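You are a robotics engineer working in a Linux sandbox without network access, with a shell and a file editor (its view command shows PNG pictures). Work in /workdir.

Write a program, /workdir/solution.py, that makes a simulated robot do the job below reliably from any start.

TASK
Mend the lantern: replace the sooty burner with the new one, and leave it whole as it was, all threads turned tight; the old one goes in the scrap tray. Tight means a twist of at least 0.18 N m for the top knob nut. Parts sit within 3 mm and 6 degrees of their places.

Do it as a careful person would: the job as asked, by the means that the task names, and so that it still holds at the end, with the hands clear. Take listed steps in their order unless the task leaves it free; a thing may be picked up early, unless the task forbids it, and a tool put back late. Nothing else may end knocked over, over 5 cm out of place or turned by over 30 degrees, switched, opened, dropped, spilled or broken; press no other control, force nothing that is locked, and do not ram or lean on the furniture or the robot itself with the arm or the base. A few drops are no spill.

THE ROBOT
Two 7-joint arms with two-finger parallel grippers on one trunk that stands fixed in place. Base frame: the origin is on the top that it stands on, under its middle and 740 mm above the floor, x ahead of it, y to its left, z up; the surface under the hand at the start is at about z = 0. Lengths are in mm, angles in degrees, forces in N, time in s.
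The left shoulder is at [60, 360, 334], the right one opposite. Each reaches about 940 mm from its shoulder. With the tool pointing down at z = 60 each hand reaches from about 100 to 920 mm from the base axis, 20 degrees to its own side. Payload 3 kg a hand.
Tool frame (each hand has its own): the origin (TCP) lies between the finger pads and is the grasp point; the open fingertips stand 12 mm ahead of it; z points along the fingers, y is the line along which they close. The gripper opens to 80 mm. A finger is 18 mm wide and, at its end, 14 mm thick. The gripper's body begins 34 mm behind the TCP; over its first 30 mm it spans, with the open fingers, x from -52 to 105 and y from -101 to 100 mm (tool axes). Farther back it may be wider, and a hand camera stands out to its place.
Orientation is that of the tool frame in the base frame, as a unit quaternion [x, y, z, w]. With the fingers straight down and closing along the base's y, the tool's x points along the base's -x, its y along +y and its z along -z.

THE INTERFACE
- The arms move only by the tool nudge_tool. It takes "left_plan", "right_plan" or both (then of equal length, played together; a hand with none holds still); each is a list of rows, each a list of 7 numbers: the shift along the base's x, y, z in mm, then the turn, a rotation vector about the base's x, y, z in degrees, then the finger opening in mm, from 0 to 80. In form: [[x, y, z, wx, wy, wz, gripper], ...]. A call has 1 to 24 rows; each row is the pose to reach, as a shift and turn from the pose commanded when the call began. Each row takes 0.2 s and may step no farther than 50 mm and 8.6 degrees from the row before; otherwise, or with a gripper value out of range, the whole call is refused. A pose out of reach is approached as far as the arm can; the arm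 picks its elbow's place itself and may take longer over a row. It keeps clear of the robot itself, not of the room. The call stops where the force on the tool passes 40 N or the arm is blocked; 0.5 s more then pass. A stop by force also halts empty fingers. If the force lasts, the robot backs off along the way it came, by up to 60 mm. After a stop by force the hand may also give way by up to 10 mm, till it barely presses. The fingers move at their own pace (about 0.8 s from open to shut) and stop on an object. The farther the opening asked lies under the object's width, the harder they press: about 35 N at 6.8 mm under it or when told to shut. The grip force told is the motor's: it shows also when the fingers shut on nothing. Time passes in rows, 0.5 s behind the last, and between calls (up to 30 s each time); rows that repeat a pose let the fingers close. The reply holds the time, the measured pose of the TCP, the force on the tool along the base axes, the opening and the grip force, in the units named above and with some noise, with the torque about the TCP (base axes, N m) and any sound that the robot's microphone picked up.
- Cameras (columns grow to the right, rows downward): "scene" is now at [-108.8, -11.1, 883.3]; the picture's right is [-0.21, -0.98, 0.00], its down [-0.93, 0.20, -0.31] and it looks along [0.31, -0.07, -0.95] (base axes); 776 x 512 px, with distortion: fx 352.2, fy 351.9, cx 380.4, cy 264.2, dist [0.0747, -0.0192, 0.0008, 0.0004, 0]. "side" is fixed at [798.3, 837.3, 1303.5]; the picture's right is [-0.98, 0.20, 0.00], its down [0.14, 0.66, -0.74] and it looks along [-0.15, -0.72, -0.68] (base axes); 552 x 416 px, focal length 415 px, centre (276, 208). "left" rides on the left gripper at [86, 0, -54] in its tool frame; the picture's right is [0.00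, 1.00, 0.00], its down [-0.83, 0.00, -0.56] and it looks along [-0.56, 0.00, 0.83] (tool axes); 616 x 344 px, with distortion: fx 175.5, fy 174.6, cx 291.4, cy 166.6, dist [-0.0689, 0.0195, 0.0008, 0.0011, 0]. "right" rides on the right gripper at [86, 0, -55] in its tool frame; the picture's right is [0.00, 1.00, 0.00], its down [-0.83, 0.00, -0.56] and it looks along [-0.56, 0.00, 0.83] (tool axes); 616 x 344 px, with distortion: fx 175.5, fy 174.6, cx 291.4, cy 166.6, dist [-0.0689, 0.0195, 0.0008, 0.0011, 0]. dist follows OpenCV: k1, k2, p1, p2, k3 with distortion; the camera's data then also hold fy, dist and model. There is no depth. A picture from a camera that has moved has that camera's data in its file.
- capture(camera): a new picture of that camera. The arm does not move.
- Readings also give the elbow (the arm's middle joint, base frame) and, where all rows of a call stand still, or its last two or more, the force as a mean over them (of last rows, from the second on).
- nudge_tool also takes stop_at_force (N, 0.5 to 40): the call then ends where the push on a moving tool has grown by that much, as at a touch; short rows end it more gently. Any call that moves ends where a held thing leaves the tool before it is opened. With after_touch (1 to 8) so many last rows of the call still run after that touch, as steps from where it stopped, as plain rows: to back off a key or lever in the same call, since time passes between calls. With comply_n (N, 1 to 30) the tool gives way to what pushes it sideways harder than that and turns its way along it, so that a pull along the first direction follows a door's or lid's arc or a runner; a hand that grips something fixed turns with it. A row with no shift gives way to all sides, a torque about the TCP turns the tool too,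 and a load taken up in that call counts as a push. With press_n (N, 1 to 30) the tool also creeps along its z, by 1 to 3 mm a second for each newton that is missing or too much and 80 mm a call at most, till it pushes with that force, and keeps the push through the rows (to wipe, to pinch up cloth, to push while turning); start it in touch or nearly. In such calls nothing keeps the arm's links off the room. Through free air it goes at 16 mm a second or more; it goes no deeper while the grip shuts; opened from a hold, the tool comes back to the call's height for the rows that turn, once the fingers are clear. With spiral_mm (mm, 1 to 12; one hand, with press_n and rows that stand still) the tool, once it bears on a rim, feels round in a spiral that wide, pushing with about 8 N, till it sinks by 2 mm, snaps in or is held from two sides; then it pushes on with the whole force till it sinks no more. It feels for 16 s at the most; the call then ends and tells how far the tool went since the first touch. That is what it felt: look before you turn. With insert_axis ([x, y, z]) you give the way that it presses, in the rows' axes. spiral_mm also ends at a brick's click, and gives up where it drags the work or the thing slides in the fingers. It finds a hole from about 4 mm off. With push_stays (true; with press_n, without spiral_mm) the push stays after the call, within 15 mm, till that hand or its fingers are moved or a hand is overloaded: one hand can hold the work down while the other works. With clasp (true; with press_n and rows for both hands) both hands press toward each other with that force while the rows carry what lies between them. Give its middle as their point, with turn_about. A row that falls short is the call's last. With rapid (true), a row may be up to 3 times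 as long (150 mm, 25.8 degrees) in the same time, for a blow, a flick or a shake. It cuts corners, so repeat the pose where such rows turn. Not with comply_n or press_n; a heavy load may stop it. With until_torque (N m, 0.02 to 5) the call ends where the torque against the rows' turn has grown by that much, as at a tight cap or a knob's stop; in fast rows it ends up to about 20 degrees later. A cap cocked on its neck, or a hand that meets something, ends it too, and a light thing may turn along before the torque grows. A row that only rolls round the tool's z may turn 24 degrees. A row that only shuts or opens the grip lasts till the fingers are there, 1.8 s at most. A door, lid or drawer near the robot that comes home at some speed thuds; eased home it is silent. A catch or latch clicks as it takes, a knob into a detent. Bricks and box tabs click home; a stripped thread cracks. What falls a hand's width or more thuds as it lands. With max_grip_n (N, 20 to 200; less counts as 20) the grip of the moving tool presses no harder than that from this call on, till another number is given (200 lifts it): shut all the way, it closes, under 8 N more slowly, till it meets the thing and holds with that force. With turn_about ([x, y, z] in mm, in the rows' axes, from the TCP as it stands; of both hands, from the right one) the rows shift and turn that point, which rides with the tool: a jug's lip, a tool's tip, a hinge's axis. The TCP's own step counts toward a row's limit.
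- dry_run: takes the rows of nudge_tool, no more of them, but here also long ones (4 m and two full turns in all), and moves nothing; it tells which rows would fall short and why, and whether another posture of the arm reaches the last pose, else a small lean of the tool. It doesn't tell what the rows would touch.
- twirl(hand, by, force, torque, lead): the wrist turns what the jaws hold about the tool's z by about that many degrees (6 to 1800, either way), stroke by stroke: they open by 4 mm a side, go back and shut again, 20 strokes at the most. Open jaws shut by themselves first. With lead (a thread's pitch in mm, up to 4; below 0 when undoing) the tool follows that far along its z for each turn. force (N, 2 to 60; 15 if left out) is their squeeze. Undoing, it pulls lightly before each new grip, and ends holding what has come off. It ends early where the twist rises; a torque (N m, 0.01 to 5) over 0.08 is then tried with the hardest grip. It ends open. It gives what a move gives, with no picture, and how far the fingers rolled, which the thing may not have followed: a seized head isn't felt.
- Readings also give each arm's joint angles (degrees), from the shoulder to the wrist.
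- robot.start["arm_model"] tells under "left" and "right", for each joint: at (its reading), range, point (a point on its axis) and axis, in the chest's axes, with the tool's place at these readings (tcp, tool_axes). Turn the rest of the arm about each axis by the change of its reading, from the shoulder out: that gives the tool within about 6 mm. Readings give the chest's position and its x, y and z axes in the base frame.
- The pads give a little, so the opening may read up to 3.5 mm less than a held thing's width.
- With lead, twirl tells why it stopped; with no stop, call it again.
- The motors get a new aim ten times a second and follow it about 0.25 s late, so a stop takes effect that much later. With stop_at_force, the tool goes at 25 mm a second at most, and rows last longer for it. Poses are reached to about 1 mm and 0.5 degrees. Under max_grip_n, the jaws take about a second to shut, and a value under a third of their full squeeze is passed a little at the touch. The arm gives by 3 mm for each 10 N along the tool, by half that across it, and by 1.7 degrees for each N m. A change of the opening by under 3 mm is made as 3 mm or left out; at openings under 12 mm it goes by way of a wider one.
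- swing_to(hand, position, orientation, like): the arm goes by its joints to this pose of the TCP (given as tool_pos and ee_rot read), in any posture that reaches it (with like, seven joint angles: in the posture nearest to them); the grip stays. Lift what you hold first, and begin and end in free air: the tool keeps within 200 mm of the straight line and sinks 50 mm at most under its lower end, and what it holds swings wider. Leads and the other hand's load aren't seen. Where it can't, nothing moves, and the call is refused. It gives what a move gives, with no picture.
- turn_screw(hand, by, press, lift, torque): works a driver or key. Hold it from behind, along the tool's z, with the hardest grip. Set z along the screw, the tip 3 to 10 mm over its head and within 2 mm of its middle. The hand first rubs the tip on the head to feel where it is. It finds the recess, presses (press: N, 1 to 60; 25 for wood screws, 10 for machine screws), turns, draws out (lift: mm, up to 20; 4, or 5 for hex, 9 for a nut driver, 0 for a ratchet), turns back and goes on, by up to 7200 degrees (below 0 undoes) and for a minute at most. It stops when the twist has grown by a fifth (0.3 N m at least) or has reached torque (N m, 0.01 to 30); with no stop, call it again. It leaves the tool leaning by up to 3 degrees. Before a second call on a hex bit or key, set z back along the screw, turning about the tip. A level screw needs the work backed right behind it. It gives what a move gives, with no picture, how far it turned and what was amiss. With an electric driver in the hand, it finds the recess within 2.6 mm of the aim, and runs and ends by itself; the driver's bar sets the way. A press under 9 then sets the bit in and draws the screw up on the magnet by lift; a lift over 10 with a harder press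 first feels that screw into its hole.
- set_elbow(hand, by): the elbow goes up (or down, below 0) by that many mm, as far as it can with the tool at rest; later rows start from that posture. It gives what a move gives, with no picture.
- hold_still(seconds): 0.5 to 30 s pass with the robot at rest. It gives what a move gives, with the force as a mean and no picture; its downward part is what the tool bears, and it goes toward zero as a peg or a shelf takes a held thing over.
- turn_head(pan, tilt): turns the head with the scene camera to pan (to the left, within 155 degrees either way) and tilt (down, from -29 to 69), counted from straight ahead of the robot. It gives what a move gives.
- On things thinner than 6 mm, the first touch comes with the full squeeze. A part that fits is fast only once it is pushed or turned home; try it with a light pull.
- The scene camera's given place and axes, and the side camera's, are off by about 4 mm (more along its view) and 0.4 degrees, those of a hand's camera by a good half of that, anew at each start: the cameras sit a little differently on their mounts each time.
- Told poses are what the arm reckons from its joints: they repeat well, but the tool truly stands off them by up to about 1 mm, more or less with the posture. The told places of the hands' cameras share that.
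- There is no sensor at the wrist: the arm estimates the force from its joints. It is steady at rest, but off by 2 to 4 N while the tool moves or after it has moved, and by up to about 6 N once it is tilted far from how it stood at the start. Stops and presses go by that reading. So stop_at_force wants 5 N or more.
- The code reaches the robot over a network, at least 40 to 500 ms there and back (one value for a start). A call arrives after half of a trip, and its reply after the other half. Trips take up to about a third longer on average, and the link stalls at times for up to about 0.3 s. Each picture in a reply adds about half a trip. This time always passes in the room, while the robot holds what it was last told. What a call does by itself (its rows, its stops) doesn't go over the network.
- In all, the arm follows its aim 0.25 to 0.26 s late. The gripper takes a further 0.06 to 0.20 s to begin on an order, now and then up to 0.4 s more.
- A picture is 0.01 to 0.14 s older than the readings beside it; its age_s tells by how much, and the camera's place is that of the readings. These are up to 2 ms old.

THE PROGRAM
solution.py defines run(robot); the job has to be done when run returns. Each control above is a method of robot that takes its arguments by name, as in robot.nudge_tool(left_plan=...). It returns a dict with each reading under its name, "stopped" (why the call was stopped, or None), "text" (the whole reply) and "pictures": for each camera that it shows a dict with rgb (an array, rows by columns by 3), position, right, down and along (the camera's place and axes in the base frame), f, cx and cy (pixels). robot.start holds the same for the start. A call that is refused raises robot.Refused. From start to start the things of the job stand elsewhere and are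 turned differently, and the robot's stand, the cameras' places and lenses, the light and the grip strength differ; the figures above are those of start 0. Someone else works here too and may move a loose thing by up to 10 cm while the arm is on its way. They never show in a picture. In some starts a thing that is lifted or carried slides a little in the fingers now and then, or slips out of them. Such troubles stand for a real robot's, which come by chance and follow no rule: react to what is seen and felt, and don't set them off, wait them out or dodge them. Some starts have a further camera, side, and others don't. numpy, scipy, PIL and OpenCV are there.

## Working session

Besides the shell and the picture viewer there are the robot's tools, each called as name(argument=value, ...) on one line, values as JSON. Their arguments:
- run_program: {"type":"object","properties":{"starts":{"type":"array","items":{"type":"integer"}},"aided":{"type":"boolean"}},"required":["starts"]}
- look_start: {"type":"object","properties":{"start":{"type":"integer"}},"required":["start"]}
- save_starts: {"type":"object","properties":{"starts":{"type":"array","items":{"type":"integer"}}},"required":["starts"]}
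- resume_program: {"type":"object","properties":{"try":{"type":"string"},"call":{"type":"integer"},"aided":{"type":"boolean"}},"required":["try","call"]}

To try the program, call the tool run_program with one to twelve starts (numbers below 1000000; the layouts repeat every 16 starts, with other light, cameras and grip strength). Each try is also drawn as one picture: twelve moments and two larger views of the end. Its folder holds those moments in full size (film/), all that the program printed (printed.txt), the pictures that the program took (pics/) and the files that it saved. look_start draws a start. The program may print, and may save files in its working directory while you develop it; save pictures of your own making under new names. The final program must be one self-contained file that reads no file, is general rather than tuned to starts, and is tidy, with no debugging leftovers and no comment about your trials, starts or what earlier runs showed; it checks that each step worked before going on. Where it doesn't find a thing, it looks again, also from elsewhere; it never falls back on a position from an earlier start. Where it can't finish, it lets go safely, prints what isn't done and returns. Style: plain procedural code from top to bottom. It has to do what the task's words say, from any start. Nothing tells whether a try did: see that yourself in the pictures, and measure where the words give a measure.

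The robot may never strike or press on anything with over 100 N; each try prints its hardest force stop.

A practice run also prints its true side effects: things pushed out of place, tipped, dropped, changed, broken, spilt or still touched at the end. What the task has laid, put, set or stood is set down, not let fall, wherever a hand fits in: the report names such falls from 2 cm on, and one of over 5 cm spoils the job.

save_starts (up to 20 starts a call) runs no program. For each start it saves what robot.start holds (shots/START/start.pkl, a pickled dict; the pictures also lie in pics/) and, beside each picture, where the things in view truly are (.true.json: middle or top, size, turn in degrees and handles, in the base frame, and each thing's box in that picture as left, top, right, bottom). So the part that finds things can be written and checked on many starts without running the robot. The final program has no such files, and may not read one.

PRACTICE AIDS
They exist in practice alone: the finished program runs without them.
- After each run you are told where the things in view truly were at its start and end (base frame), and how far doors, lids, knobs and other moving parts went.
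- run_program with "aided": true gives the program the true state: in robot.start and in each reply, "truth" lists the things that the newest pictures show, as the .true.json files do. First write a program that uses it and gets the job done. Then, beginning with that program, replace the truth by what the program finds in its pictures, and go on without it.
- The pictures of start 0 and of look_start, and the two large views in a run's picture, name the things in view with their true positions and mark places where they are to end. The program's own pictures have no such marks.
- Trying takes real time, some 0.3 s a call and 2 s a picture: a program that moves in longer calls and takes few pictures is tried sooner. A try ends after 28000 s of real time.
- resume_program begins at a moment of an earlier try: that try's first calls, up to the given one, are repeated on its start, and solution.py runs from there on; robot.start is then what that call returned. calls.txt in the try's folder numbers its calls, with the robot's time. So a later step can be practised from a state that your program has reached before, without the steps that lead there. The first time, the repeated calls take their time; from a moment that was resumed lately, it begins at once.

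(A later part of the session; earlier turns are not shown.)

```bash
cd /workdir; cat src/p9_job.py
```

```text
# ---------------------------------------------------------------- handling the parts


def free_spots(world, name):
    """Places on the table with room for the part, and what it costs to go there.

    A part that had fallen over wants more room, and a place where it has not lain before.
    """
    part, (x, y) = PARTS[name], world['table'].T
    blocks = np.vstack([value for key, value in world['blocks'].items() if key != name] + [FEET])
    room = block_distances(np.column_stack([x, y, 0 * x]), blocks).min(1) - part['radius']
    away = np.hypot(x - world['where']['lantern'][0], y - world['where']['lantern'][1])
    free = (room > 22) & (away > 95 + part['radius'])
    spots = np.column_stack([x, y, np.tile([0, 0, 0, part['radius'], part['height']], (len(x), 1))])
    for other, balls in world['kept free'].items():
        if name not in WHOLE or WHOLE.index(other) < WHOLE.index(name):
            free &= (block_distances(balls[:, :3], spots) - balls[:, 3:]).min(0) > 0
    costs = away / 120 + np.maximum((130 if name in world['loose'] else 45) - room, 0) / 12
    for place in world['lain at'].get(name, []) if name in world['loose'] else ():
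        costs += 8 * (np.hypot(x - place[0], y - place[1]) < 60)
    return x[free], y[free], costs[free]


def spot_visits(x, y, costs, steps, headings):
    """Chains and their costs for all pairs of a place and a heading."""
    count = len(headings)
    return visits(np.repeat(x, count), np.repeat(y, count), steps, np.tile(headings, len(x))), np.repeat(costs, count)


def clear_height(part):
    """How high the TCP has to be for the held part to pass over the rod."""
    return max(TRAVEL_HEIGHT, ROD_TOP + 17 + part['grip'])


def lantern_steps(name):
    """The steps of a visit to the lantern: where the rod shows beside the held part, over it, and down."""
    part = PARTS[name]
    return [(part['aside'], clear_height(part), part['tilt']), (part['back'], clear_height(part), part['tilt']),
            (part['back'], part['seat'] + part['grip'], part['tilt'])]


def table_steps(name, foot=0):
    part = PARTS[name]
    return [(part['back'], foot + part['grip'] + 55, part['tilt']), (part['back'], foot + part['grip'], part['tilt'])]


def lantern_errand(world, name, first=0):
    return visits(*world['where']['lantern'][:2], lantern_steps(name)[first:]), 0


def table_errand(world, name):
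    x, y, foot = world['where'][name]
    return visits(x, y, table_steps(name, foot)), 0


def parking_errand(world, name):
    return spot_visits(*free_spots(world, name), table_steps(name), HEADINGS[::3])


def tray_errand(world):
    """The hand stands steeper over the tray, to clear its rim."""
    x, y, _ = world['where']['tray']
    chains = np.vstack([visits(x + dx, y + dy, [(0, 130, tilt), (0, TRAY_FLOOR + 33, tilt)], HEADINGS[::2])
                        for tilt in (38, 20) for dx, dy in ((0, 0), (8, 8), (8, -8))])
    return chains, (38 - chains[:, 0, 4]) / 4 + np.hypot(chains[:, 0, 0] - x, chains[:, 0, 1] - y) / 6


def without(world, names):
    """The world as it will be with these things out of the way."""
    return dict(world, blocks={key: value for key, value in world['blocks'].items() if key not in names})


def side_spots(world, name):
    """Places from which a hand can take the part to the lantern: x, y, costs and the balls of that arm there."""
    part, bare = PARTS[name], without(world, [name] + (world['stack'] if 'sooty burner' in world['stack'] else []))
    hand = best_hand(bare, open_gap(part), lantern_errand(world, name), parking_errand(world, name))[0]
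    chains, costs = promising(bare, hand, *parking_errand(world, name), open_gap(part))
    if len(chains):
        q, rooms, numbers = high_postures(dict(bare, joints=REST), hand, chains, costs, open_gap(part), None, 400)
    if len(chains) == 0 or len(q) == 0:
        return [], [], [], []
    ends = chains[numbers, -1]
    descents = np.stack([at_height(ends, SWING_HEIGHT), ends], 1)
    low = follow(dict(bare, joints=REST), hand, q, descents, open_gap(part))[0]
    centres, radii, link = arm_balls(hand, low, open_gap(part))
    radii = np.broadcast_to(radii + np.where(link == 8, 5, 14) + AMPLE, centres.shape[:2])
    x, y, heading = ends[:, 0], ends[:, 1], np.radians(ends[:, 3])
    return (x + part['back'] * np.cos(heading), y + part['back'] * np.sin(heading),
            costs[numbers] + np.maximum(2 * AMPLE - rooms, 0), np.dstack([centres, radii]))


def reserve(world):
    """Keep places free for the parts that need most room, with room for the arm that handles them."""
    plans = []
    for attempt in range(5):
        plan, worst = dict(world, hand='left', **{'kept free': dict(world['kept free'])}), 0
        for name in ('mantle', 'globe', 'shade'):
            x, y, costs, balls = side_spots(plan, name)
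            if len(x):
                best = np.argmin(costs + world['dice'].uniform(0, 3 * attempt, len(x)))
                plan['kept free'][name] = np.vstack([balls[best], [x[best], y[best], 20, PARTS[name]['radius'] + 25]])
            worst = max(worst, costs[best] if len(x) else 99)
        plans.append((worst, plan['kept free']))
        if worst < 2 * AMPLE:
            break
    world['kept free'] = min(plans, key=lambda plan: plan[0])[1]


def over(world, place, back, z):
    """The pose at a height that brings the TCP to a place, or that far short of it."""
    heading = np.radians(here(world)[3])
    return here(world, x=place[0] - back * np.cos(heading), y=place[1] - back * np.sin(heading), z=z)


def feel_down(world, z, wanted, mm=5, force=6):
    """Sink toward z and give the height reached; a stop above the wanted height has to come twice."""
    x, y = here(world)[:2]
    reached = np.inf
    for _ in range(4):
        glide(world, [here(world, x=x, y=y, z=z)], mm, stop_at_force=force)
        last, reached = reached, tool(world, world['hand'])[0][2]
        if reached <= wanted or reached > last - 0.8:
            break
    return reached


def grasp(world, name, z):
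    """Sink to the height z around the part and shut the fingers; gives whether they hold it."""
    part = PARTS[name]
    glide(world, [here(world, z=min(here(world)[2], z + 28))], 30)
    if feel_down(world, z, z + 1.5) < z + 3:
        for _ in range(2):
            excess = set_gap(world, part['width'] - 8, max_grip_n=part['squeeze']) - part['width']
            if -4.5 < excess < 2.5:
                return True
            set_gap(world, open_gap(part))
            if excess < 0:
                break
            glide(world, [here(world, z=here(world)[2] + 2)])
    glide(world, [here(world, z=max(z + 55, TRAVEL_HEIGHT if name in world['stack'] else 0))], 25)
    return False


def lift(world, name):
    """Raise the grasped part off the rod or the table."""
    on_rod = name in world['stack']
    world['held'] = name
    forget(world, name)
    z = clear_height(PARTS[name]) if on_rod else here(world)[2] + 40
    if not glide(world, [here(world, z=z)], 14):
        raise Trouble('the %s does not come free' % name)


def let_go(world, z):
    """Open the fingers around the part and rise to the height z."""
    name, world['held'], width = world['held'], None, world['reply'][world['hand'] + '_finger_gap']
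    set_gap(world, np.clip(width + 12, open_gap(PARTS[name]), 80))
    glide(world, [here(world, z=z)], 25)


def turning_costs(world, name, wanted):
    """What each heading costs: the wanted one least, those that have failed most."""
    costs = sum(12. * (np.abs(wrapped(HEADINGS - heading)) < 25) for heading in world['failed'].get(name, []))
    return costs + (0 * HEADINGS if wanted is None else np.minimum(np.abs(wrapped(HEADINGS - wanted)) / 3, 9))


def fail(world, name):
    world['failed'].setdefault(name, []).append(here(world)[3])
    raise Missed(name)


def take(world, name):
    """Pick a part from the lantern or from the table."""
    part = PARTS[name]
    world['gap'][world['hand']], world['steps'] = open_gap(part), table_steps(name)
    chains = (lantern_errand(world, name, 1) if name in world['stack'] else table_errand(world, name))[0]
    chain = visit(world, chains, turning_costs(world, name, world['left at'].get(name)))
    if not still_there(world, name):
        raise Missed(name)
    x, y, foot = world['where'][name]
    glide(world, [over(world, (x, y), part['back'], chain[0, 2])])
    if not grasp(world, name, foot + part['grip']):
        fail(world, name)
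    world['taken at'][name] = world['taken at'].get(name, 0) + here(world)[3] - world['left at'].pop(name, 0)
    lift(world, name)


def set_down(world, z):
    """Lower the held part till it stands, which it should with the TCP at z, and let go of it.

    If it meets something far higher up, another place is tried first.
    """
    glide(world, [here(world, z=z + 16)], 25)
    if feel_down(world, z - 7, z + 2, 1.5) > z + 14 and 'table' not in world['failed']:
        world['table'] = world['table'][np.linalg.norm(world['table'] - here(world)[:2], axis=1) > 50]
        glide(world, [here(world, z=max(here(world)[2], z + 55))], 25)
        fail(world, 'table')
    let_go(world, z + 55)


def park(world, name, spots=None):
    """Stand the held part on the best of the spots (x, y, costs), or on any free place of the table."""
    visit(world, *spot_visits(*(spots or free_spots(world, name)), world['steps'], HEADINGS[::3]))
    back, z, _ = world['steps'][-1]
    set_down(world, z)
    record(world, name, *over(world, here(world), -back, 0)[:2], 0)
    world['left at'][name] = here(world)[3]
    world['kept free'].pop(name, None)
    if name not in world['loose']:
        still_there(world, name)


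def line_up(world, name, chains, costs=0):
    """Bring the held part over the rod; gives the height of the TCP over the part's foot."""
    chain = visit(world, chains, costs)
    if not still_there(world, 'lantern'):
        raise Missed('lantern')
    offset = world['offset']
    if offset is None:
        world['stuck'] = True
        raise Missed(name)
    glide(world, [over(world, world['where']['lantern'] - offset, 0, chain[0, 2])], 30)
    glide(world, [here(world, z=ROD_TOP + 5 - offset[2])], 20)
    return -offset[2]


def feel_for_hole(world, mm):
    """Let the hand feel round in a spiral till the held part slips down the rod; gives the height reached."""
    nudge(world, rows_to(world, np.array([here(world)] * 2)), press_n=5, spiral_mm=mm, insert_axis=[0, 0, -1])
    aim_here(world, world['hand'])
    check_held(world)
    return here(world)[2]


def thread(world, name):
    """Put the held part over the rod and down to its seat.  It may catch at the tip and at the foot of the thread."""
    part = PARTS[name]
    costs = turning_costs(world, 'rod', world['taken at'][name] if name in COVERS else None)
    hang = line_up(world, name, lantern_errand(world, name)[0], costs)
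    seat, reached = part['seat'] + hang, here(world)[2]
    for _ in range(6):
        for z, mm in ((ROD_TOP - 14 + hang, 2), (seat + 6, 5), (seat - 4, 1.5)):
            if reached > z + 1.5:
                reached = feel_down(world, z, np.inf, mm)
            if reached > z + 1.5:
                break
        if reached > seat + 2.5:
            reached = feel_for_hole(world, 3 if reached - hang + part['height'] > ROD_TOP - 1 else 1.5)
        if reached <= seat + 2.5:
            let_go(world, clear_height(part))
            return put_on(world, name)
    glide(world, [here(world, z=clear_height(part))], 14)
    world['stuck'] = 'rod' in world['failed']
    fail(world, 'rod')


def find_loose(world, name, on_rod=True):
    """Find a part that has left the fingers: on the table, in the tray or on the rod, whichever way up.

    A part that seems to be on the rod counts as raised, so that the fingers have to find it there.
    """
    view, place, lantern = look(world, world['hand']), here(world)[:2], world['where']['lantern']
    forget(world, name)
    world['left at'].pop(name, None)
    world['failed'].pop(name, None)
    if sight(world, view, name, place, 250, True):
        return
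    fits = WHOLE.index(name.replace('sooty ', '')) == len(world['stack'])
    if on_rod and fits and np.linalg.norm(place - lantern[:2]) < 200:
        with suppress(Blocked):
            visit(world, *lantern_errand(world, name, 1))
        view, seat = look(world, world['hand']), PARTS[name]['seat']
        heights = [seat + THREAD_LENGTH] if name == 'nut' else [seat + 0.1, LEDGE]
        scores = [spot(view, [(name, z)], lantern, 5, [(0, 0, 0)])[1] - 0.2 * (z == LEDGE) for z in heights]
        if max(scores) > ON_ROD:
            return put_on(world, name, heights[np.argmax(scores)] - seat)
    search(world, name, place, 300, True)


def scrap(world, name):
    """Lay the held burner in the tray."""
    aside = visit(world, *tray_errand(world))[0, :3] - world['where']['tray']
    if not still_there(world, 'tray'):
        raise Missed('tray')
    glide(world, [over(world, world['where']['tray'] + aside, 0, 130)])
    set_down(world, TRAY_FLOOR + 33)
    if not sight(world, look(world, world['hand']), name, here(world), NEAR):
        find_loose(world, name, on_rod=False)


def visit_by_stand(world, chains, costs):
    """Visit a part that may lie on or beside the stand, which is so low that the hand can feel its way."""
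    blocks = world['blocks']
    world['blocks'] = without(world, ['stand'])['blocks']
    try:
        return visit(world, chains, costs)
    finally:
        world['blocks'] = blocks


def pick_anyhow(world, name, goals):
    """Pick a part from the table with the hand and tilt that suit both it and the goals (x, y, costs)."""
    part, (x, y, foot), options = PARTS[name], world['where'][name], []
    gap, grip, widths = open_gap(part), part['grip'], (part['width'] - 5, part['width'] + 3)
    if 'burner' in name:  # it may stand aslant, so it is taken lower down
        gap, grip, widths = 58, 18, (16, 40)
    costs, low = turning_costs(world, name, None), without(world, ['stand'])
    for back, tilt in ((2, 44), (4, 53), (2, 25), (0, 8), (0, -18)):
        source = visits(x, y, [(back, foot + grip + 60, tilt), (back, foot + grip, tilt)])
        steps = [(back, grip + 60, tilt), (back, grip, tilt)]
        for hand in (world['hand'], OTHER[world['hand']]):
            room = min(room_for(low, hand, source, costs, gap), 2 * AMPLE)
            onward = room > SCANT and room_for(world, hand, *spot_visits(*goals, steps, HEADINGS[::3]), gap) > 0
            options.append((room + 10 * onward - len(options) / 4 - world['doubt'][hand] / 2, hand, source, steps))
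        if max(option[0] for option in options) > 10 + AMPLE:
            break
    _, hand, source, world['steps'] = max(options, key=lambda option: option[0])
    use(world, hand)
    world['gap'][hand] = gap
    visit_by_stand(world, source, costs)
    if not still_there(world, name):
        raise Missed(name)
    x, y, foot = world['where'][name]
    glide(world, [over(world, (x, y), world['steps'][0][0], foot + grip + dz) for dz in (60, 24)], 30)
< truncated lines 325-368 >
...ions.append((room + abs(then - tilt) / 6 - errand[1].min(), hand, errand, gap, steps))
    _, hand, errand, gap, world['steps'] = max(options, key=lambda option: option[0])
    use(world, hand)
    world['gap'][hand] = gap
    x, y, z = visit_by_stand(world, *errand)[-1, :3]
    world['loose'].add(name)
    world['lain at'].setdefault(name, []).append((x, y))
    glide(world, [here(world, x=x, y=y, z=z + dz) for dz in (70, part['radius'] + 18)], 30)
    shut = min(2 * part['radius'], part['height'], part['width']) - 8
    if feel_down(world, z, z + 4) < z + 7 and shut + 3 < set_gap(world, shut, max_grip_n=part['squeeze']) < gap - 4:
        return lift(world, name)
    set_gap(world, gap)
    glide(world, [here(world, z=z + 70)], 25)
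    fail(world, name)


def relay(world, name):
    """Move a part on the table to a place from which a hand can take it to the lantern."""
    for _ in range(3):
        x, y, costs, balls = side_spots(world, name)
        if len(x) == 0:
            raise Blocked('there is no room on the table for the %s' % name)
        pick_anyhow(world, name, (x, y, costs))
        goals = spot_visits(x, y, costs, world['steps'], HEADINGS[::3])
        if room_for(world, world['hand'], *goals, open_gap(PARTS[name])) > 0:
            park(world, name, (x, y, costs))
            place = world['where'][name]
            world['kept free'][name] = balls[(np.hypot(x - place[0], y - place[1]) + costs / 10).argmin()]
            del world['left at'][name]
            return
        free_x, free_y, _ = free_spots(world, name)
        park(world, name, (free_x, free_y, np.hypot(free_x - x[0], free_y - y[0]) / 30))
    raise Blocked('the %s could not be brought within reach' % name)


def fetch(world, name):
    """Take a part from the table with a hand that can bring it to the lantern."""
    for attempt in range(2):
        hand, room = best_hand(world, open_gap(PARTS[name]), table_errand(world, name), lantern_errand(world, name))
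        if name == 'nut':
            turner = nut_stroke(world, ('left', 'right'))[0]
            if room_for(world, turner, *table_errand(world, name), open_gap(PARTS[name])) > 0:
                hand = turner
        if room > SCANT or attempt:
            break
        relay(world, name)
    use(world, hand)
    take(world, name)
    world['kept free'].pop(name, None)


# ---------------------------------------------------------------- the nut


def nut_visits(world, half, way):
    """Chains that come down on the nut and turn by twice half, to the left (way 1) or to the right (-1)."""
    chains = visits(*world['where']['lantern'][:2], [(0, TRAVEL_HEIGHT, 0), (0, NUT_GRIP + 0.1, 0), (0, NUT_GRIP, 0)])
    chains[..., 3] += way * half * np.array([-1, -1, 1])
    return chains


def nut_stroke(world, hands):
    """The hand for the nut and half the longest stroke that it has room for."""
    options = []
    for half in (87, 65, 45, 30, 18):
        for hand in hands:
            room = room_for(world, hand, nut_visits(world, half, 1), 0, 40) - world['doubt'][hand]
            if room >= AMPLE + 2:
                return hand, half
            options.append((room, hand, half))
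    return max(options)[1:]


def stroke(world, angle, degrees=22, **options):
    """Grip the nut and turn it by the angle, in rows of that many degrees; gives how far it turned."""
    hand, part, before = world['hand'], PARTS['nut'], here(world)
    gap = world['gap'][hand] = part['width'] - 8
    poses = between(before, before + [0, 0, PITCH * angle / 360, angle, 0], 45, degrees)[:23]
    rows = np.vstack([[0, 0, 0, 0, 0, 0, gap], rows_to(world, poses)])
    reply = nudge(world, rows, max_grip_n=part['squeeze'], **options)
    after = poses[-1]
    if reply['stopped'] or 'out of reach' in reply['text']:
        aim_here(world, hand)
        after[3] = before[3] + angle / 2 + wrapped(here(world)[3] - before[3] - angle / 2)
    if 'press_n' in options:
        after[2] = tool(world, hand)[0][2] - GIVE * reply[hand + '_wrist_force'][2]
    aim_at(world, after)
    if abs(reply[hand + '_finger_gap'] - part['width']) > 4:
        world['held'] = None
        raise Dropped('nut')
    return abs(after[3] - before[3])


def release(world):
    """Ease the press on the nut and open the fingers; gives the twist that they bore."""
    hand = world['hand']
    torque, eased = world['reply'][hand + '_torque'][2], here(world, z=tool(world, hand)[0][2])
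    rows = rows_to(world, np.array([eased, eased]))
    world['held'], world['gap'][hand], rows[1, 6] = None, 40, 40
    nudge(world, rows)
    aim_at(world, eased)
    return torque - world['reply'][hand + '_torque'][2]


def go_back(world, start, z, half, way):
    """Come to the start of the next stroke, which is planned anew if the elbow has drifted."""
    hand, start = world['hand'], at_height(start, z)
    centred = start + [0, 0, 0, way * half + wrapped(here(world)[3] - start[3] - way * half), 0]
    nudge(world, rows_to(world, np.vstack([centred, between(centred, start, 45, 22)])))
    aim_at(world, at_height(start, tool(world, hand)[0][2]))
    if abs(here(world)[2] - z) > 1.5:
        glide(world, [start])
    swept = np.array([[start, start + [0, 0, 0, 2 * half * way, 0]]])
    if follow(world, hand, world['joints'][hand][None], swept, 40)[1][0] < min(0, world['stroke room'] - 3):
        glide(world, [here(world, z=TRAVEL_HEIGHT)], 25)
        visit(world, nut_visits(world, half, way))
        glide(world, [here(world, x=start[0], y=start[1]), here(world, x=start[0], y=start[1], z=z + 18)], 30)
        feel_down(world, z, z + 1.5)
        return stroke_start(world, half, way)
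    return start


def stroke_start(world, half, way):
    """Take the pose as the start of the strokes, and note how much room they have."""
    start = here(world, tilt=0)
    glide(world, [start])
    swept = np.array([[start, start + [0, 0, 0, 2 * half * way, 0]]])
    world['stroke room'] = follow(world, world['hand'], world['joints'][world['hand']][None], swept, 40)[1][0]
    return start


def comes_free(world):
    """Pull lightly on the held nut; if the lantern hangs on it, go down again."""
    hand, z = world['hand'], here(world)[2]
    before = world['robot'].hold_still(seconds=0.5)[hand + '_wrist_force'][2]
    free = glide(world, [here(world, z=z + 7)], 2.5, stop_at_force=7)
    if free and world['robot'].hold_still(seconds=0.5)[hand + '_wrist_force'][2] > before - 4:
        return True
    glide(world, [here(world, z=z)], 3)
    return False


def unscrew(world, half):
    """Undo the nut and lift it off.  The first turn is made under pressure, so that the lantern stays."""
    world['gap'][world['hand']], world['steps'] = 50, table_steps('nut')
    visit(world, nut_visits(world, half, 1))
    if not still_there(world, 'nut'):
        raise Missed('lantern')
    glide(world, [over(world, world['where']['nut'], 0, TRAVEL_HEIGHT)])
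    if not grasp(world, 'nut', NUT_GRIP):
        raise Missed('nut')
    start, due = stroke_start(world, half, 1), THREAD_TURN + 140
    turned = stroke(world, min(2 * half, 50), 8, press_n=11)
    for _ in range(150):
        if turned >= due - 1:
            if comes_free(world):
                return lift(world, 'nut')
            due += 2 * half
        if due > 2 * THREAD_TURN:
            break
        release(world)
        start = go_back(world, start, NUT_GRIP + min(THREAD_LENGTH, PITCH * turned / 360), half, 1)
        turned += stroke(world, max(10, (due - turned - 0.5) % (2 * half) + 0.5))
    raise Trouble('the nut does not come off')


def seat_nut(world, half):
    """Find the rod's tip with the held nut: where it fits, it sinks 2 mm lower than beside it."""
    hang = line_up(world, 'nut', nut_visits(world, half, -1))
    aim, axes = here(world), tool_axes(here(world))
    glide(world, [aim + [*(4 * axes[:, 1]), 0, 0]])
    rim = feel_down(world, ROD_TOP + hang - 7, ROD_TOP + hang + 1.5, 1.5)
    for k in range(50 if rim > ROD_TOP + hang - 5 else 0):
        hop = aim + [*(np.sqrt(k) * axes[:, :2] @ [0.65 * np.cos(2.4 * k), 0.42 * np.sin(2.4 * k)]), 0, 0]
        poses = [here(world, z=rim + 2.5)] + [at_height(hop, rim + dz) for dz in (2.5, 2.5, 0.5, -1, -2.5)]
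        nudge(world, rows_to(world, np.array(poses)))
        aim_at(world, poses[-1])
        check_held(world)
        if tool(world, world['hand'])[0][2] < rim - 1.2:
            return
    glide(world, [here(world, z=TRAVEL_HEIGHT)], 14)
    world['stuck'] = 'rod' in world['failed']
    fail(world, 'rod')


def screw_on(world, half):
    """Set the nut on the rod and run it down, pressing to keep the lantern still.  The last strokes are short."""
    seat_nut(world, half)
    start, turned, twists = stroke_start(world, half, -1), 0, [0, 0, 0]
    put_on(world, 'nut')
    while np.mean(twists[-3:]) < TIGHT + 0.06 and len(twists) < 150 and turned < THREAD_TURN + 1100:
        angle = min(2 * half, THREAD_TURN - 70 - turned)
        turned += stroke(world, -20, 4, press_n=11) if angle < 20 else stroke(world, -angle, press_n=8)
        twists.append(release(world) * (angle < 20))
        start = go_back(world, start, NUT_GRIP + max(0, THREAD_LENGTH - PITCH * turned / 360), half, -1)
    world['twist'] = np.mean(twists[-3:])
    glide(world, [here(world, z=TRAVEL_HEIGHT)], 25)


# ---------------------------------------------------------------- the job


def begin(robot):
    """What the program knows, about the arms, about the things, and about how the job is going."""
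    world = {'robot': robot, 'dice': np.random.default_rng(0), 'hand': 'left', 'held': None, 'joints': {}, 'pose': {},
             'aim': {}, 'gap': dict.fromkeys(SIDE, 80), 'mount': {}, 'mount errors': {'left': [], 'right': []},
             'scene shift': np.zeros(3), 'where': {}, 'stance': {}, 'blocks': {}, 'refuted': {}, 'kept free': {},
             'stack': ['sooty burner'] + WHOLE[1:], 'raised': 0, 'left at': {}, 'taken at': {}, 'prepared': False,
             'refused': {'left': [], 'right': []}, 'loose': set(), 'lain at': {}, 'tight': False,
             'twist': 0, 'stuck': False, 'failed': {}, 'doubt': dict.fromkeys(SIDE, 0)}
    note(world, robot.start)
    for hand in SIDE:
        aim_here(world, hand)
    return world


def prepare(world):
    """Bring the new burner within reach and keep room for the parts that need most."""
    if sum(world['doubt'].values()) < 48:
        relay(world, 'burner')
    reserve(world)
    world['prepared'] = True


def pick_next(world):
    """Take the part whose turn it is."""
    stack = world['stack']
    for name in [name for name in PARTS if name not in stack and not (name == 'sooty burner' and scrapped(world))]:
        if name in world['loose']:
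            return inspect(world, name)
        if fallen(world, name):
            return pick_fallen(world, name)
    if not world['prepared']:
        return prepare(world)
    if 'sooty burner' not in stack and not world['raised'] and stack != WHOLE:
        if scrapped(world):
            return fetch(world, WHOLE[len(stack)])
        return pick_anyhow(world, 'sooty burner', [[value] for value in (*world['where']['tray'][:2], 0)])
    name = stack[-1]
    if world['raised'] and name in world['failed']:
        return find_loose(world, name, on_rod=False)
    if name == 'nut' and not world['raised']:
        hand, half = nut_stroke(world, ('left', 'right'))
        use(world, hand)
        return unscrew(world, half)
    onward = tray_errand(world) if name == 'sooty burner' else parking_errand(world, name)
    use(world, best_hand(world, open_gap(PARTS[name]), lantern_errand(world, name), onward)[0])
    take(world, name)


def place_held(world):
    """Put the held part where it belongs at this stage."""
    name = world['held']
    if name == 'sooty burner':
        scrap(world, name)
    elif not scrapped(world) or name != WHOLE[len(world['stack'])] or world['steps'] != table_steps(name):
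        park(world, name)
    elif name == 'nut':
        screw_on(world, nut_stroke(world, [world['hand']])[1])
    else:
        thread(world, name)


def next_step(world):
    """Pick or place a part.  A part that cannot be brought to its place is put down, to be gripped anew."""
    name = world['held']
    try:
        if name is None:
            pick_next(world)
        elif world['stuck']:
            world['stuck'] = False
            park(world, name)
        else:
            place_held(world)
            world['doubt'], world['failed'] = dict.fromkeys(SIDE, 0), {}
    except Blocked:
        world['doubt'][world['hand']] += 12
        world['stuck'] = world['held'] is not None
        if world['doubt'][world['hand']] > 30:
            world['kept free'] = {}
        raise
    except Dropped as dropped:
        name, world['stuck'] = str(dropped), False
        set_gap(world, open_gap(PARTS[name]))
        glide(world, [here(world, z=max(here(world)[2], clear_height(PARTS[name])))], 25)
        find_loose(world, name)
        raise


def finish(world):
    """Take the hand away and see that the lantern stands whole."""
    whole = sight(world, look(world, world['hand']), 'lantern', world['where']['lantern'], NEAR)
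    rise(world)
    if not whole:
        raise Trouble('the lantern does not look whole')


def mend(world):
    """Go step by step till the lantern is whole and its nut tight."""
    survey(world)
    setbacks = 0
    while setbacks < 30 and world['reply']['time_s'] < 4000:
        if world['stack'] == WHOLE and world['twist'] >= TIGHT:
            return finish(world)
        try:
            next_step(world)
        except (Missed, world['robot'].Refused):
            setbacks += 1
    raise Trouble('there were too many setbacks')


def let_go_safely(world):
    """Stand what the hand holds on the table, or else on what is under it, and bring the hand up."""
    name = world['held']
    if name and np.linalg.norm(here(world)[:2] - world['where']['lantern'][:2]) > 12:
        with suppress(Trouble, Missed):
            park(world, name)
    if world['held']:
        feel_down(world, 25, np.inf)
        world['held'] = None
    set_gap(world, min(80, world['reply'][world['hand'] + '_finger_gap'] + 24))
    glide(world, [here(world, z=max(here(world)[2], TRAVEL_HEIGHT + 35))], 25)


def run(robot):
    """Do the job, and say what is left undone."""
    world = begin(robot)
    try:
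        mend(world)
    except (Trouble, Missed, robot.Refused) as trouble:
        print('Stopped:', trouble)
        with suppress(robot.Refused):
            let_go_safely(world)
    left = [] if scrapped(world) else ['the old burner is not in the scrap tray']
    left += ['the %s is not on the lantern' % name for name in WHOLE if name not in world['stack']]
    left += [] if world['twist'] >= TIGHT or 'sooty burner' in world['stack'] else ['the nut is not tight']
    print('Not done: ' + '; '.join(left) if left else 'The lantern is mended.')
```

```bash
cd /workdir; sed -n 322,372p src/p9_job.py; cat src/p0_head.py; cat dev/top_cfg.py
```

```text
        raise Missed(name)
    x, y, foot = world['where'][name]
    glide(world, [over(world, (x, y), world['steps'][0][0], foot + grip + dz) for dz in (60, 24)], 30)
    if feel_down(world, foot + grip, foot + grip + 4) < foot + grip + 8:
        if widths[0] < set_gap(world, part['width'] - 8, max_grip_n=part['squeeze']) < widths[1]:
            return lift(world, name)
    set_gap(world, gap)
    glide(world, [here(world, z=foot + grip + 60)], 25)
    fail(world, name)


def fallen_grips(world, name):
    """The ways to grip a part that has fallen over.

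    Each has its place, the cost of each heading, the fingers' opening, and the TCP's height and tilt for taking the
    part and for setting it down.  Held by its sides, the part can be tilted toward upright; held any other way, it
    can only be moved to where there is more room.
    """
    part, middle, (turn, lean), grips = PARTS[name], world['where'][name][:2], world['stance'][name], []
    grip = part['height'] * (0.4 if 'burner' in name else 0.1 if name == 'shield' else 0.62)
    place = middle + (grip - part['height'] / 2) * pose_axes([0, 0, 0, turn, lean])[:2, 2]
    low, diagonal = max(17, part['radius'] * (lean < 135)), np.hypot(2 * part['radius'], part['height'])
    for way, tilt, then in ((0, -22, 58), (0, -8, 58), (0, 8, 58), (0, 35, 58),
                            (180, 55, -24), (180, 42, -24), (180, 28, -24), (180, 0, -24)):
        off, then = np.abs(wrapped(HEADINGS - turn - way)) * (lean < 170), np.clip(then, tilt - lean, tilt + lean)
        left = lean - abs(then - tilt)
        down = max(22, resting_height(name, left) + grip * np.cos(np.radians(left)))
        grips.append((place, np.where(off < 13, off / 3, np.inf), 2 * part['radius'] + 20,
                      (max(low, 20 * (tilt > 45)), tilt), (down, then)))
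    for tilt in (-25, -10, 10, 25, 40, 55) if lean < 135 else ():
        off, step = np.abs(wrapped(4 * (HEADINGS - turn))) / 4, (max(low, 20 * (tilt > 45)), tilt)
        grips.append((middle, np.where((off < 13) | (diagonal < 70), off / 3, np.inf), diagonal + 10, step, step))
    return grips


def pick_fallen(world, name):
    """Pick up a part that lies on its side or stands on its head."""
    part, low, options = PARTS[name], without(world, ['stand']), []
    if part['radius'] > 36:
        raise Trouble('the %s lies upside down' % name)
    for place, costs, gap, (z, tilt), (down, then) in fallen_grips(world, name):
        source, gap, fit = visits(*place, [(0, z + 70, tilt), (0, z, tilt)]), min(80, gap), costs < np.inf
        errand = source[fit], (costs + turning_costs(world, name, None))[fit]
        for hand in SIDE:
            room = min(room_for(low, hand, *errand, gap), AMPLE) - world['dice'].uniform(0, world['doubt'][hand])
            steps = [(0, down + 55, then), (0, down, then)]
            options.append((room + abs(then - tilt) / 6 - errand[1].min(), hand, errand, gap, steps))
    _, hand, errand, gap, world['steps'] = max(options, key=lambda option: option[0])
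    use(world, hand)
    world['gap'][hand] = gap
    x, y, z = visit_by_stand(world, *errand)[-1, :3]
"""Mend the lantern: take it apart, change the burner, put it together and tighten the nut.

Lengths are in mm, angles in degrees.  A pose is (x, y, z, heading, tilt): the fingers point
toward the heading, raised from straight down by the tilt, with the hand camera on top.
"""
from contextlib import suppress
from functools import partial

import cv2
import numpy as np
from scipy.sparse.csgraph import dijkstra
from scipy.spatial.transform import Rotation


class Trouble(Exception):
    """The job cannot go on."""


class Missed(Exception):
    """A step did not work, or a thing was not where it had been: the step has to be planned anew."""


class Dropped(Missed):
    """A part has left the fingers."""


class Blocked(Missed):
    """The working arm has no clear way."""


# The parts on the lantern's rod, from the top down.  seat: height of the foot on the lantern;
# grip: height of the TCP over the foot; back: how far the TCP stays short of the axis, so that the
# rod clears the hand camera; aside: how far short of the rod the camera sees it past the held part;
# width: what the fingers close on; squeeze: their force in N.
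PART_KEYS = ('seat', 'height', 'radius', 'grip', 'back', 'aside', 'tilt', 'width', 'squeeze')
PARTS = {name: dict(zip(PART_KEYS, values)) for name, values in {
    'nut': (190, 21, 15, 18, 0, 0, 0, 28.2, 60),
    'shade': (160, 30, 62, 32.5, 0, 96, 30, 39.1, 30),
    'chimney': (149, 23, 25, 20, 0, 50, 30, 49, 25),
    'shield': (145, 17, 33, 20.5, 0, 57, 30, 22, 30),
    'globe': (75, 70, 29, 63, 0, 82, 50, 57.4, 20),
    'mantle': (99, 36, 14, 27, 0, 55, 50, 26, 20),
    'sooty burner': (75, 24, 17, 28.5, 3, 46, 61, 20.1, 30),
    'burner': (75, 24, 17, 28.5, 3, 82, 61, 20.1, 30)}.items()}
COVERS = ['shade', 'chimney', 'shield', 'globe', 'mantle']
WHOLE = ['burner'] + COVERS[::-1] + ['nut']
ROD_TOP, LEDGE = 198, 188  # the rod's tip, and the foot of its thread
PITCH, THREAD_LENGTH, THREAD_TURN = 1, 6, 2160
TRAY_FLOOR, STAND_TOP = 4, 9
NUT_GRIP = PARTS['nut']['seat'] + PARTS['nut']['grip']
TIGHT = 0.18
GIVE = 0.3  # how far the arm gives along the tool, in mm for each newton

TOP_SEED, TOP_VIEWS, TOP_ALL = 4, False, False
TOP_NAMES = ('nut', 'chimney', 'shield', 'globe', 'mantle', 'burner')
```

```bash
cd /workdir; sed -n 432,452p runs/038_start411/log.txt | cut -c1-260; echo ....; sed -n 300,320p runs/038_start414/log.txt | cut -c1-260
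```

```text
  #406 t882 swing l n0 [299.  -74.4 209.6] h73 t-1 g59.9 F[1 0 0] Tz0.28 q[-19  13  80 135 -14  46 -36]  ['the left forearm leant on something, up to 4 N']
  #407 t884 swing l n0 [275.  -95.5 330.4] h70 t5 g59.9 F[ 0 -3 -1] Tz0.12 q[  5 -10  58 124   5  65 -50]  
  #409 t886 nudge l n5 [275.3 -96.  163.9] h70 t5 g59.9 F[ 0 -1  1] Tz0.10 q[ 11  16  54 133 -24  44 -27]  
  #410 t888 nudge l n1 [275.7 -95.7 123.3] h70 t5 g59.9 F[3 0 1] Tz0.10 q[ 16  22  48 132 -32  41 -22] {'stop_': 12} 
  #413 t893 nudge l n18 [275.1 -95.3 163.2] h150 t5 g59.9 F[0 2 1] Tz0.18 q[ 10  16  54 133 -15  42  44]  
  #414 t896 nudge l n1 [275.8 -95.9 123. ] h150 t5 g59.9 F[ 1 -1  1] Tz0.41 q[ 15  22  48 133 -22  38  49] {'stop_': 12} 
    INSPECT globe [276.5 -91.9  -6.2] [74.8 90. ] err [-0.5 -1.9 -0.2] T 90 165.0
> pick_fallen globe
  #417 t901 nudge l n11 [276.4 -92.2 134.9] h165 t10 g80.0 F[0 0 2] Tz0.24 q[ 12  22  50 132 -14  42  56]  
  #418 t904 nudge l n1 [276.4 -92.2  98.9] h165 t10 g80.0 F[ 1  0 -1] Tz0.18 q[ 16  26  45 132 -19  38  59] {'stop_': 12} 
  #419 t905 nudge l n1 [276.3 -91.9  75.4] h165 t10 g80.0 F[-1  1 -1] Tz0.32 q[ 18  29  42 131 -22  35  61] {'stop_': 12} 
  #420 t906 nudge l n1 [277.4 -91.9  71.2] h165 t10 g80.0 F[-1  1  0] Tz0.14 q[ 19  30  41 131 -22  35  61]  
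  #421 t909 nudge l n9 [276.7 -92.2  28.3] h165 t10 g80.0 F[-1  0 -1] Tz0.23 q[ 22  36  36 129 -28  31  65]  
  #422 t911 nudge l n1 [276.8 -92.1  28.2] h165 t10 g48.8 F[-1  0 -1] Tz0.22 q[ 22  36  36 129 -28  31  65]  
  #423 t912 nudge l n1 [276.7 -92.1  28.2] h165 t10 g80.0 F[-1 -1 -1] Tz0.24 q[ 22  36  36 129 -28  31  65]  
  #424 t913 nudge l n3 [277.5 -92.1  98.9] h165 t10 g80.0 F[0 0 0] Tz0.20 q[ 16  26  45 132 -19  38  60]  
SETBACK Missed('globe')
> inspect globe
  #426 t916 nudge l n9 [276.4 -92.2 163.4] h160 t5 g60.2 F[0 0 0] Tz0.20 q[  7  16  56 134 -15  41  54]  
  #427 t919 nudge l n1 [276.8 -91.7 123.5] h160 t5 g60.2 F[ 2 -1  0] Tz0.19 q[ 13  22  49 134 -22  37  58] {'stop_': 12} 
  #430 t924 nudge l n18 [275.8 -61.9 138.4] h90 t20 g60.2 F[1 0 0] Tz-0.01 q[ 11  26  56 127 -32  62  -1]  
....
  #273 t650 nudge l n7 [266.6 -26.8 330.5] h140 t25 g59.7 F[-1  1 -1] Tz-0.13 q[128 -10 -66 121   0  86  23]  
  #274 t653 swing l n0 [ 132.8 -140.5  474.6] h127 t22 g59.7 F[ 0  0 -1] Tz0.05 q[ 98  -1 -25  98  22  98  17]  
  #275 t657 swing l n0 [203.5  13.1 329.6] h-160 t25 g59.7 F[-2 -1 -1] Tz-0.22 q[ -4 -45  51 143  52  91  42]  
  #277 t660 nudge l n6 [202.7  13.1 135.1] h-160 t25 g59.7 F[ 0  0 -1] Tz-0.02 q[-24 -28  87 152  67  60  30]  
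    INSPECT chimney [164.6  -3.2  13.5] [114.  90.] err [-1.4 -0.2  1. ] T 90 24.0
> pick_fallen chimney
  #280 t668 nudge l n14 [187.1   6.4 245.6] h128 t5 g64.6 F[ 1 -2 -1] Tz0.03 q[  8 -41  61 150  41  65 -14]  
  #281 t671 nudge l n10 [172.4  -0.4 245. ] h56 t-15 g64.6 F[ 0 -2  0] Tz-0.10 q[ 30 -33  41 159  48  48 -90]  
  #282 t674 nudge l n9 [164.4  -3.2 132.7] h20 t-25 g64.6 F[-1  0  2] Tz-0.06 q[  36   -3   33  156   48   38 -133]  
  #283 t677 nudge l n1 [163.9  -3.7  95.1] h20 t-25 g64.6 F[0 0 0] Tz-0.03 q[  36    6   33  155   49   30 -136] {'stop_': 12} 
  #284 t679 nudge l n1 [164.3  -3.6  68.3] h20 t-25 g64.6 F[ 1 -1  0] Tz0.01 q[  36   12   33  154   50   25 -139] {'stop_': 12} 
  #285 t680 nudge l n1 [164.1  -3.6  63.7] h20 t-25 g64.6 F[ 0 -1  0] Tz-0.05 q[  36   13   33  154   50   24 -140]  
  #286 t682 nudge l n8 [164.7  -3.8  25.7] h20 t-25 g64.6 F[0 0 1] Tz-0.06 q[  36   22   33  152   52   17 -143]  
  #287 t685 nudge l n1 [164.6  -3.7  25.7] h20 t-25 g14.4 F[0 0 1] Tz-0.06 q[  36   22   33  152   52   17 -143]  
      TRUTH slotted chimney [166.  -3.  24.] -> [165.   1.  24.] tilt 90 yaw 19.0
  #288 t687 nudge l n1 [164.6  -3.7  25.7] h20 t-25 g65.0 F[0 0 1] Tz-0.06 q[  36   22   33  152   52   17 -143]  
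  #289 t688 nudge l n3 [163.8  -3.4  95. ] h20 t-25 g65.0 F[ 0  0 -1] Tz-0.09 q[  35    6   34  156   49   30 -136]  
SETBACK Missed('chimney')
> inspect chimney
  #291 t694 nudge l n18 [180.8 -17.8 380.3] h87 t3 g60.0 F[-1  1 -1] Tz-0.04 q[ 13 -44  48 136  30  80 -48]  
  #292 t698 nudge l n15 [194.9 -29.1 134.9] h140 t25 g60.0 F[ 0  1 -2] Tz-0.09 q[-38 -34 105 135  44  71  -7]  
```

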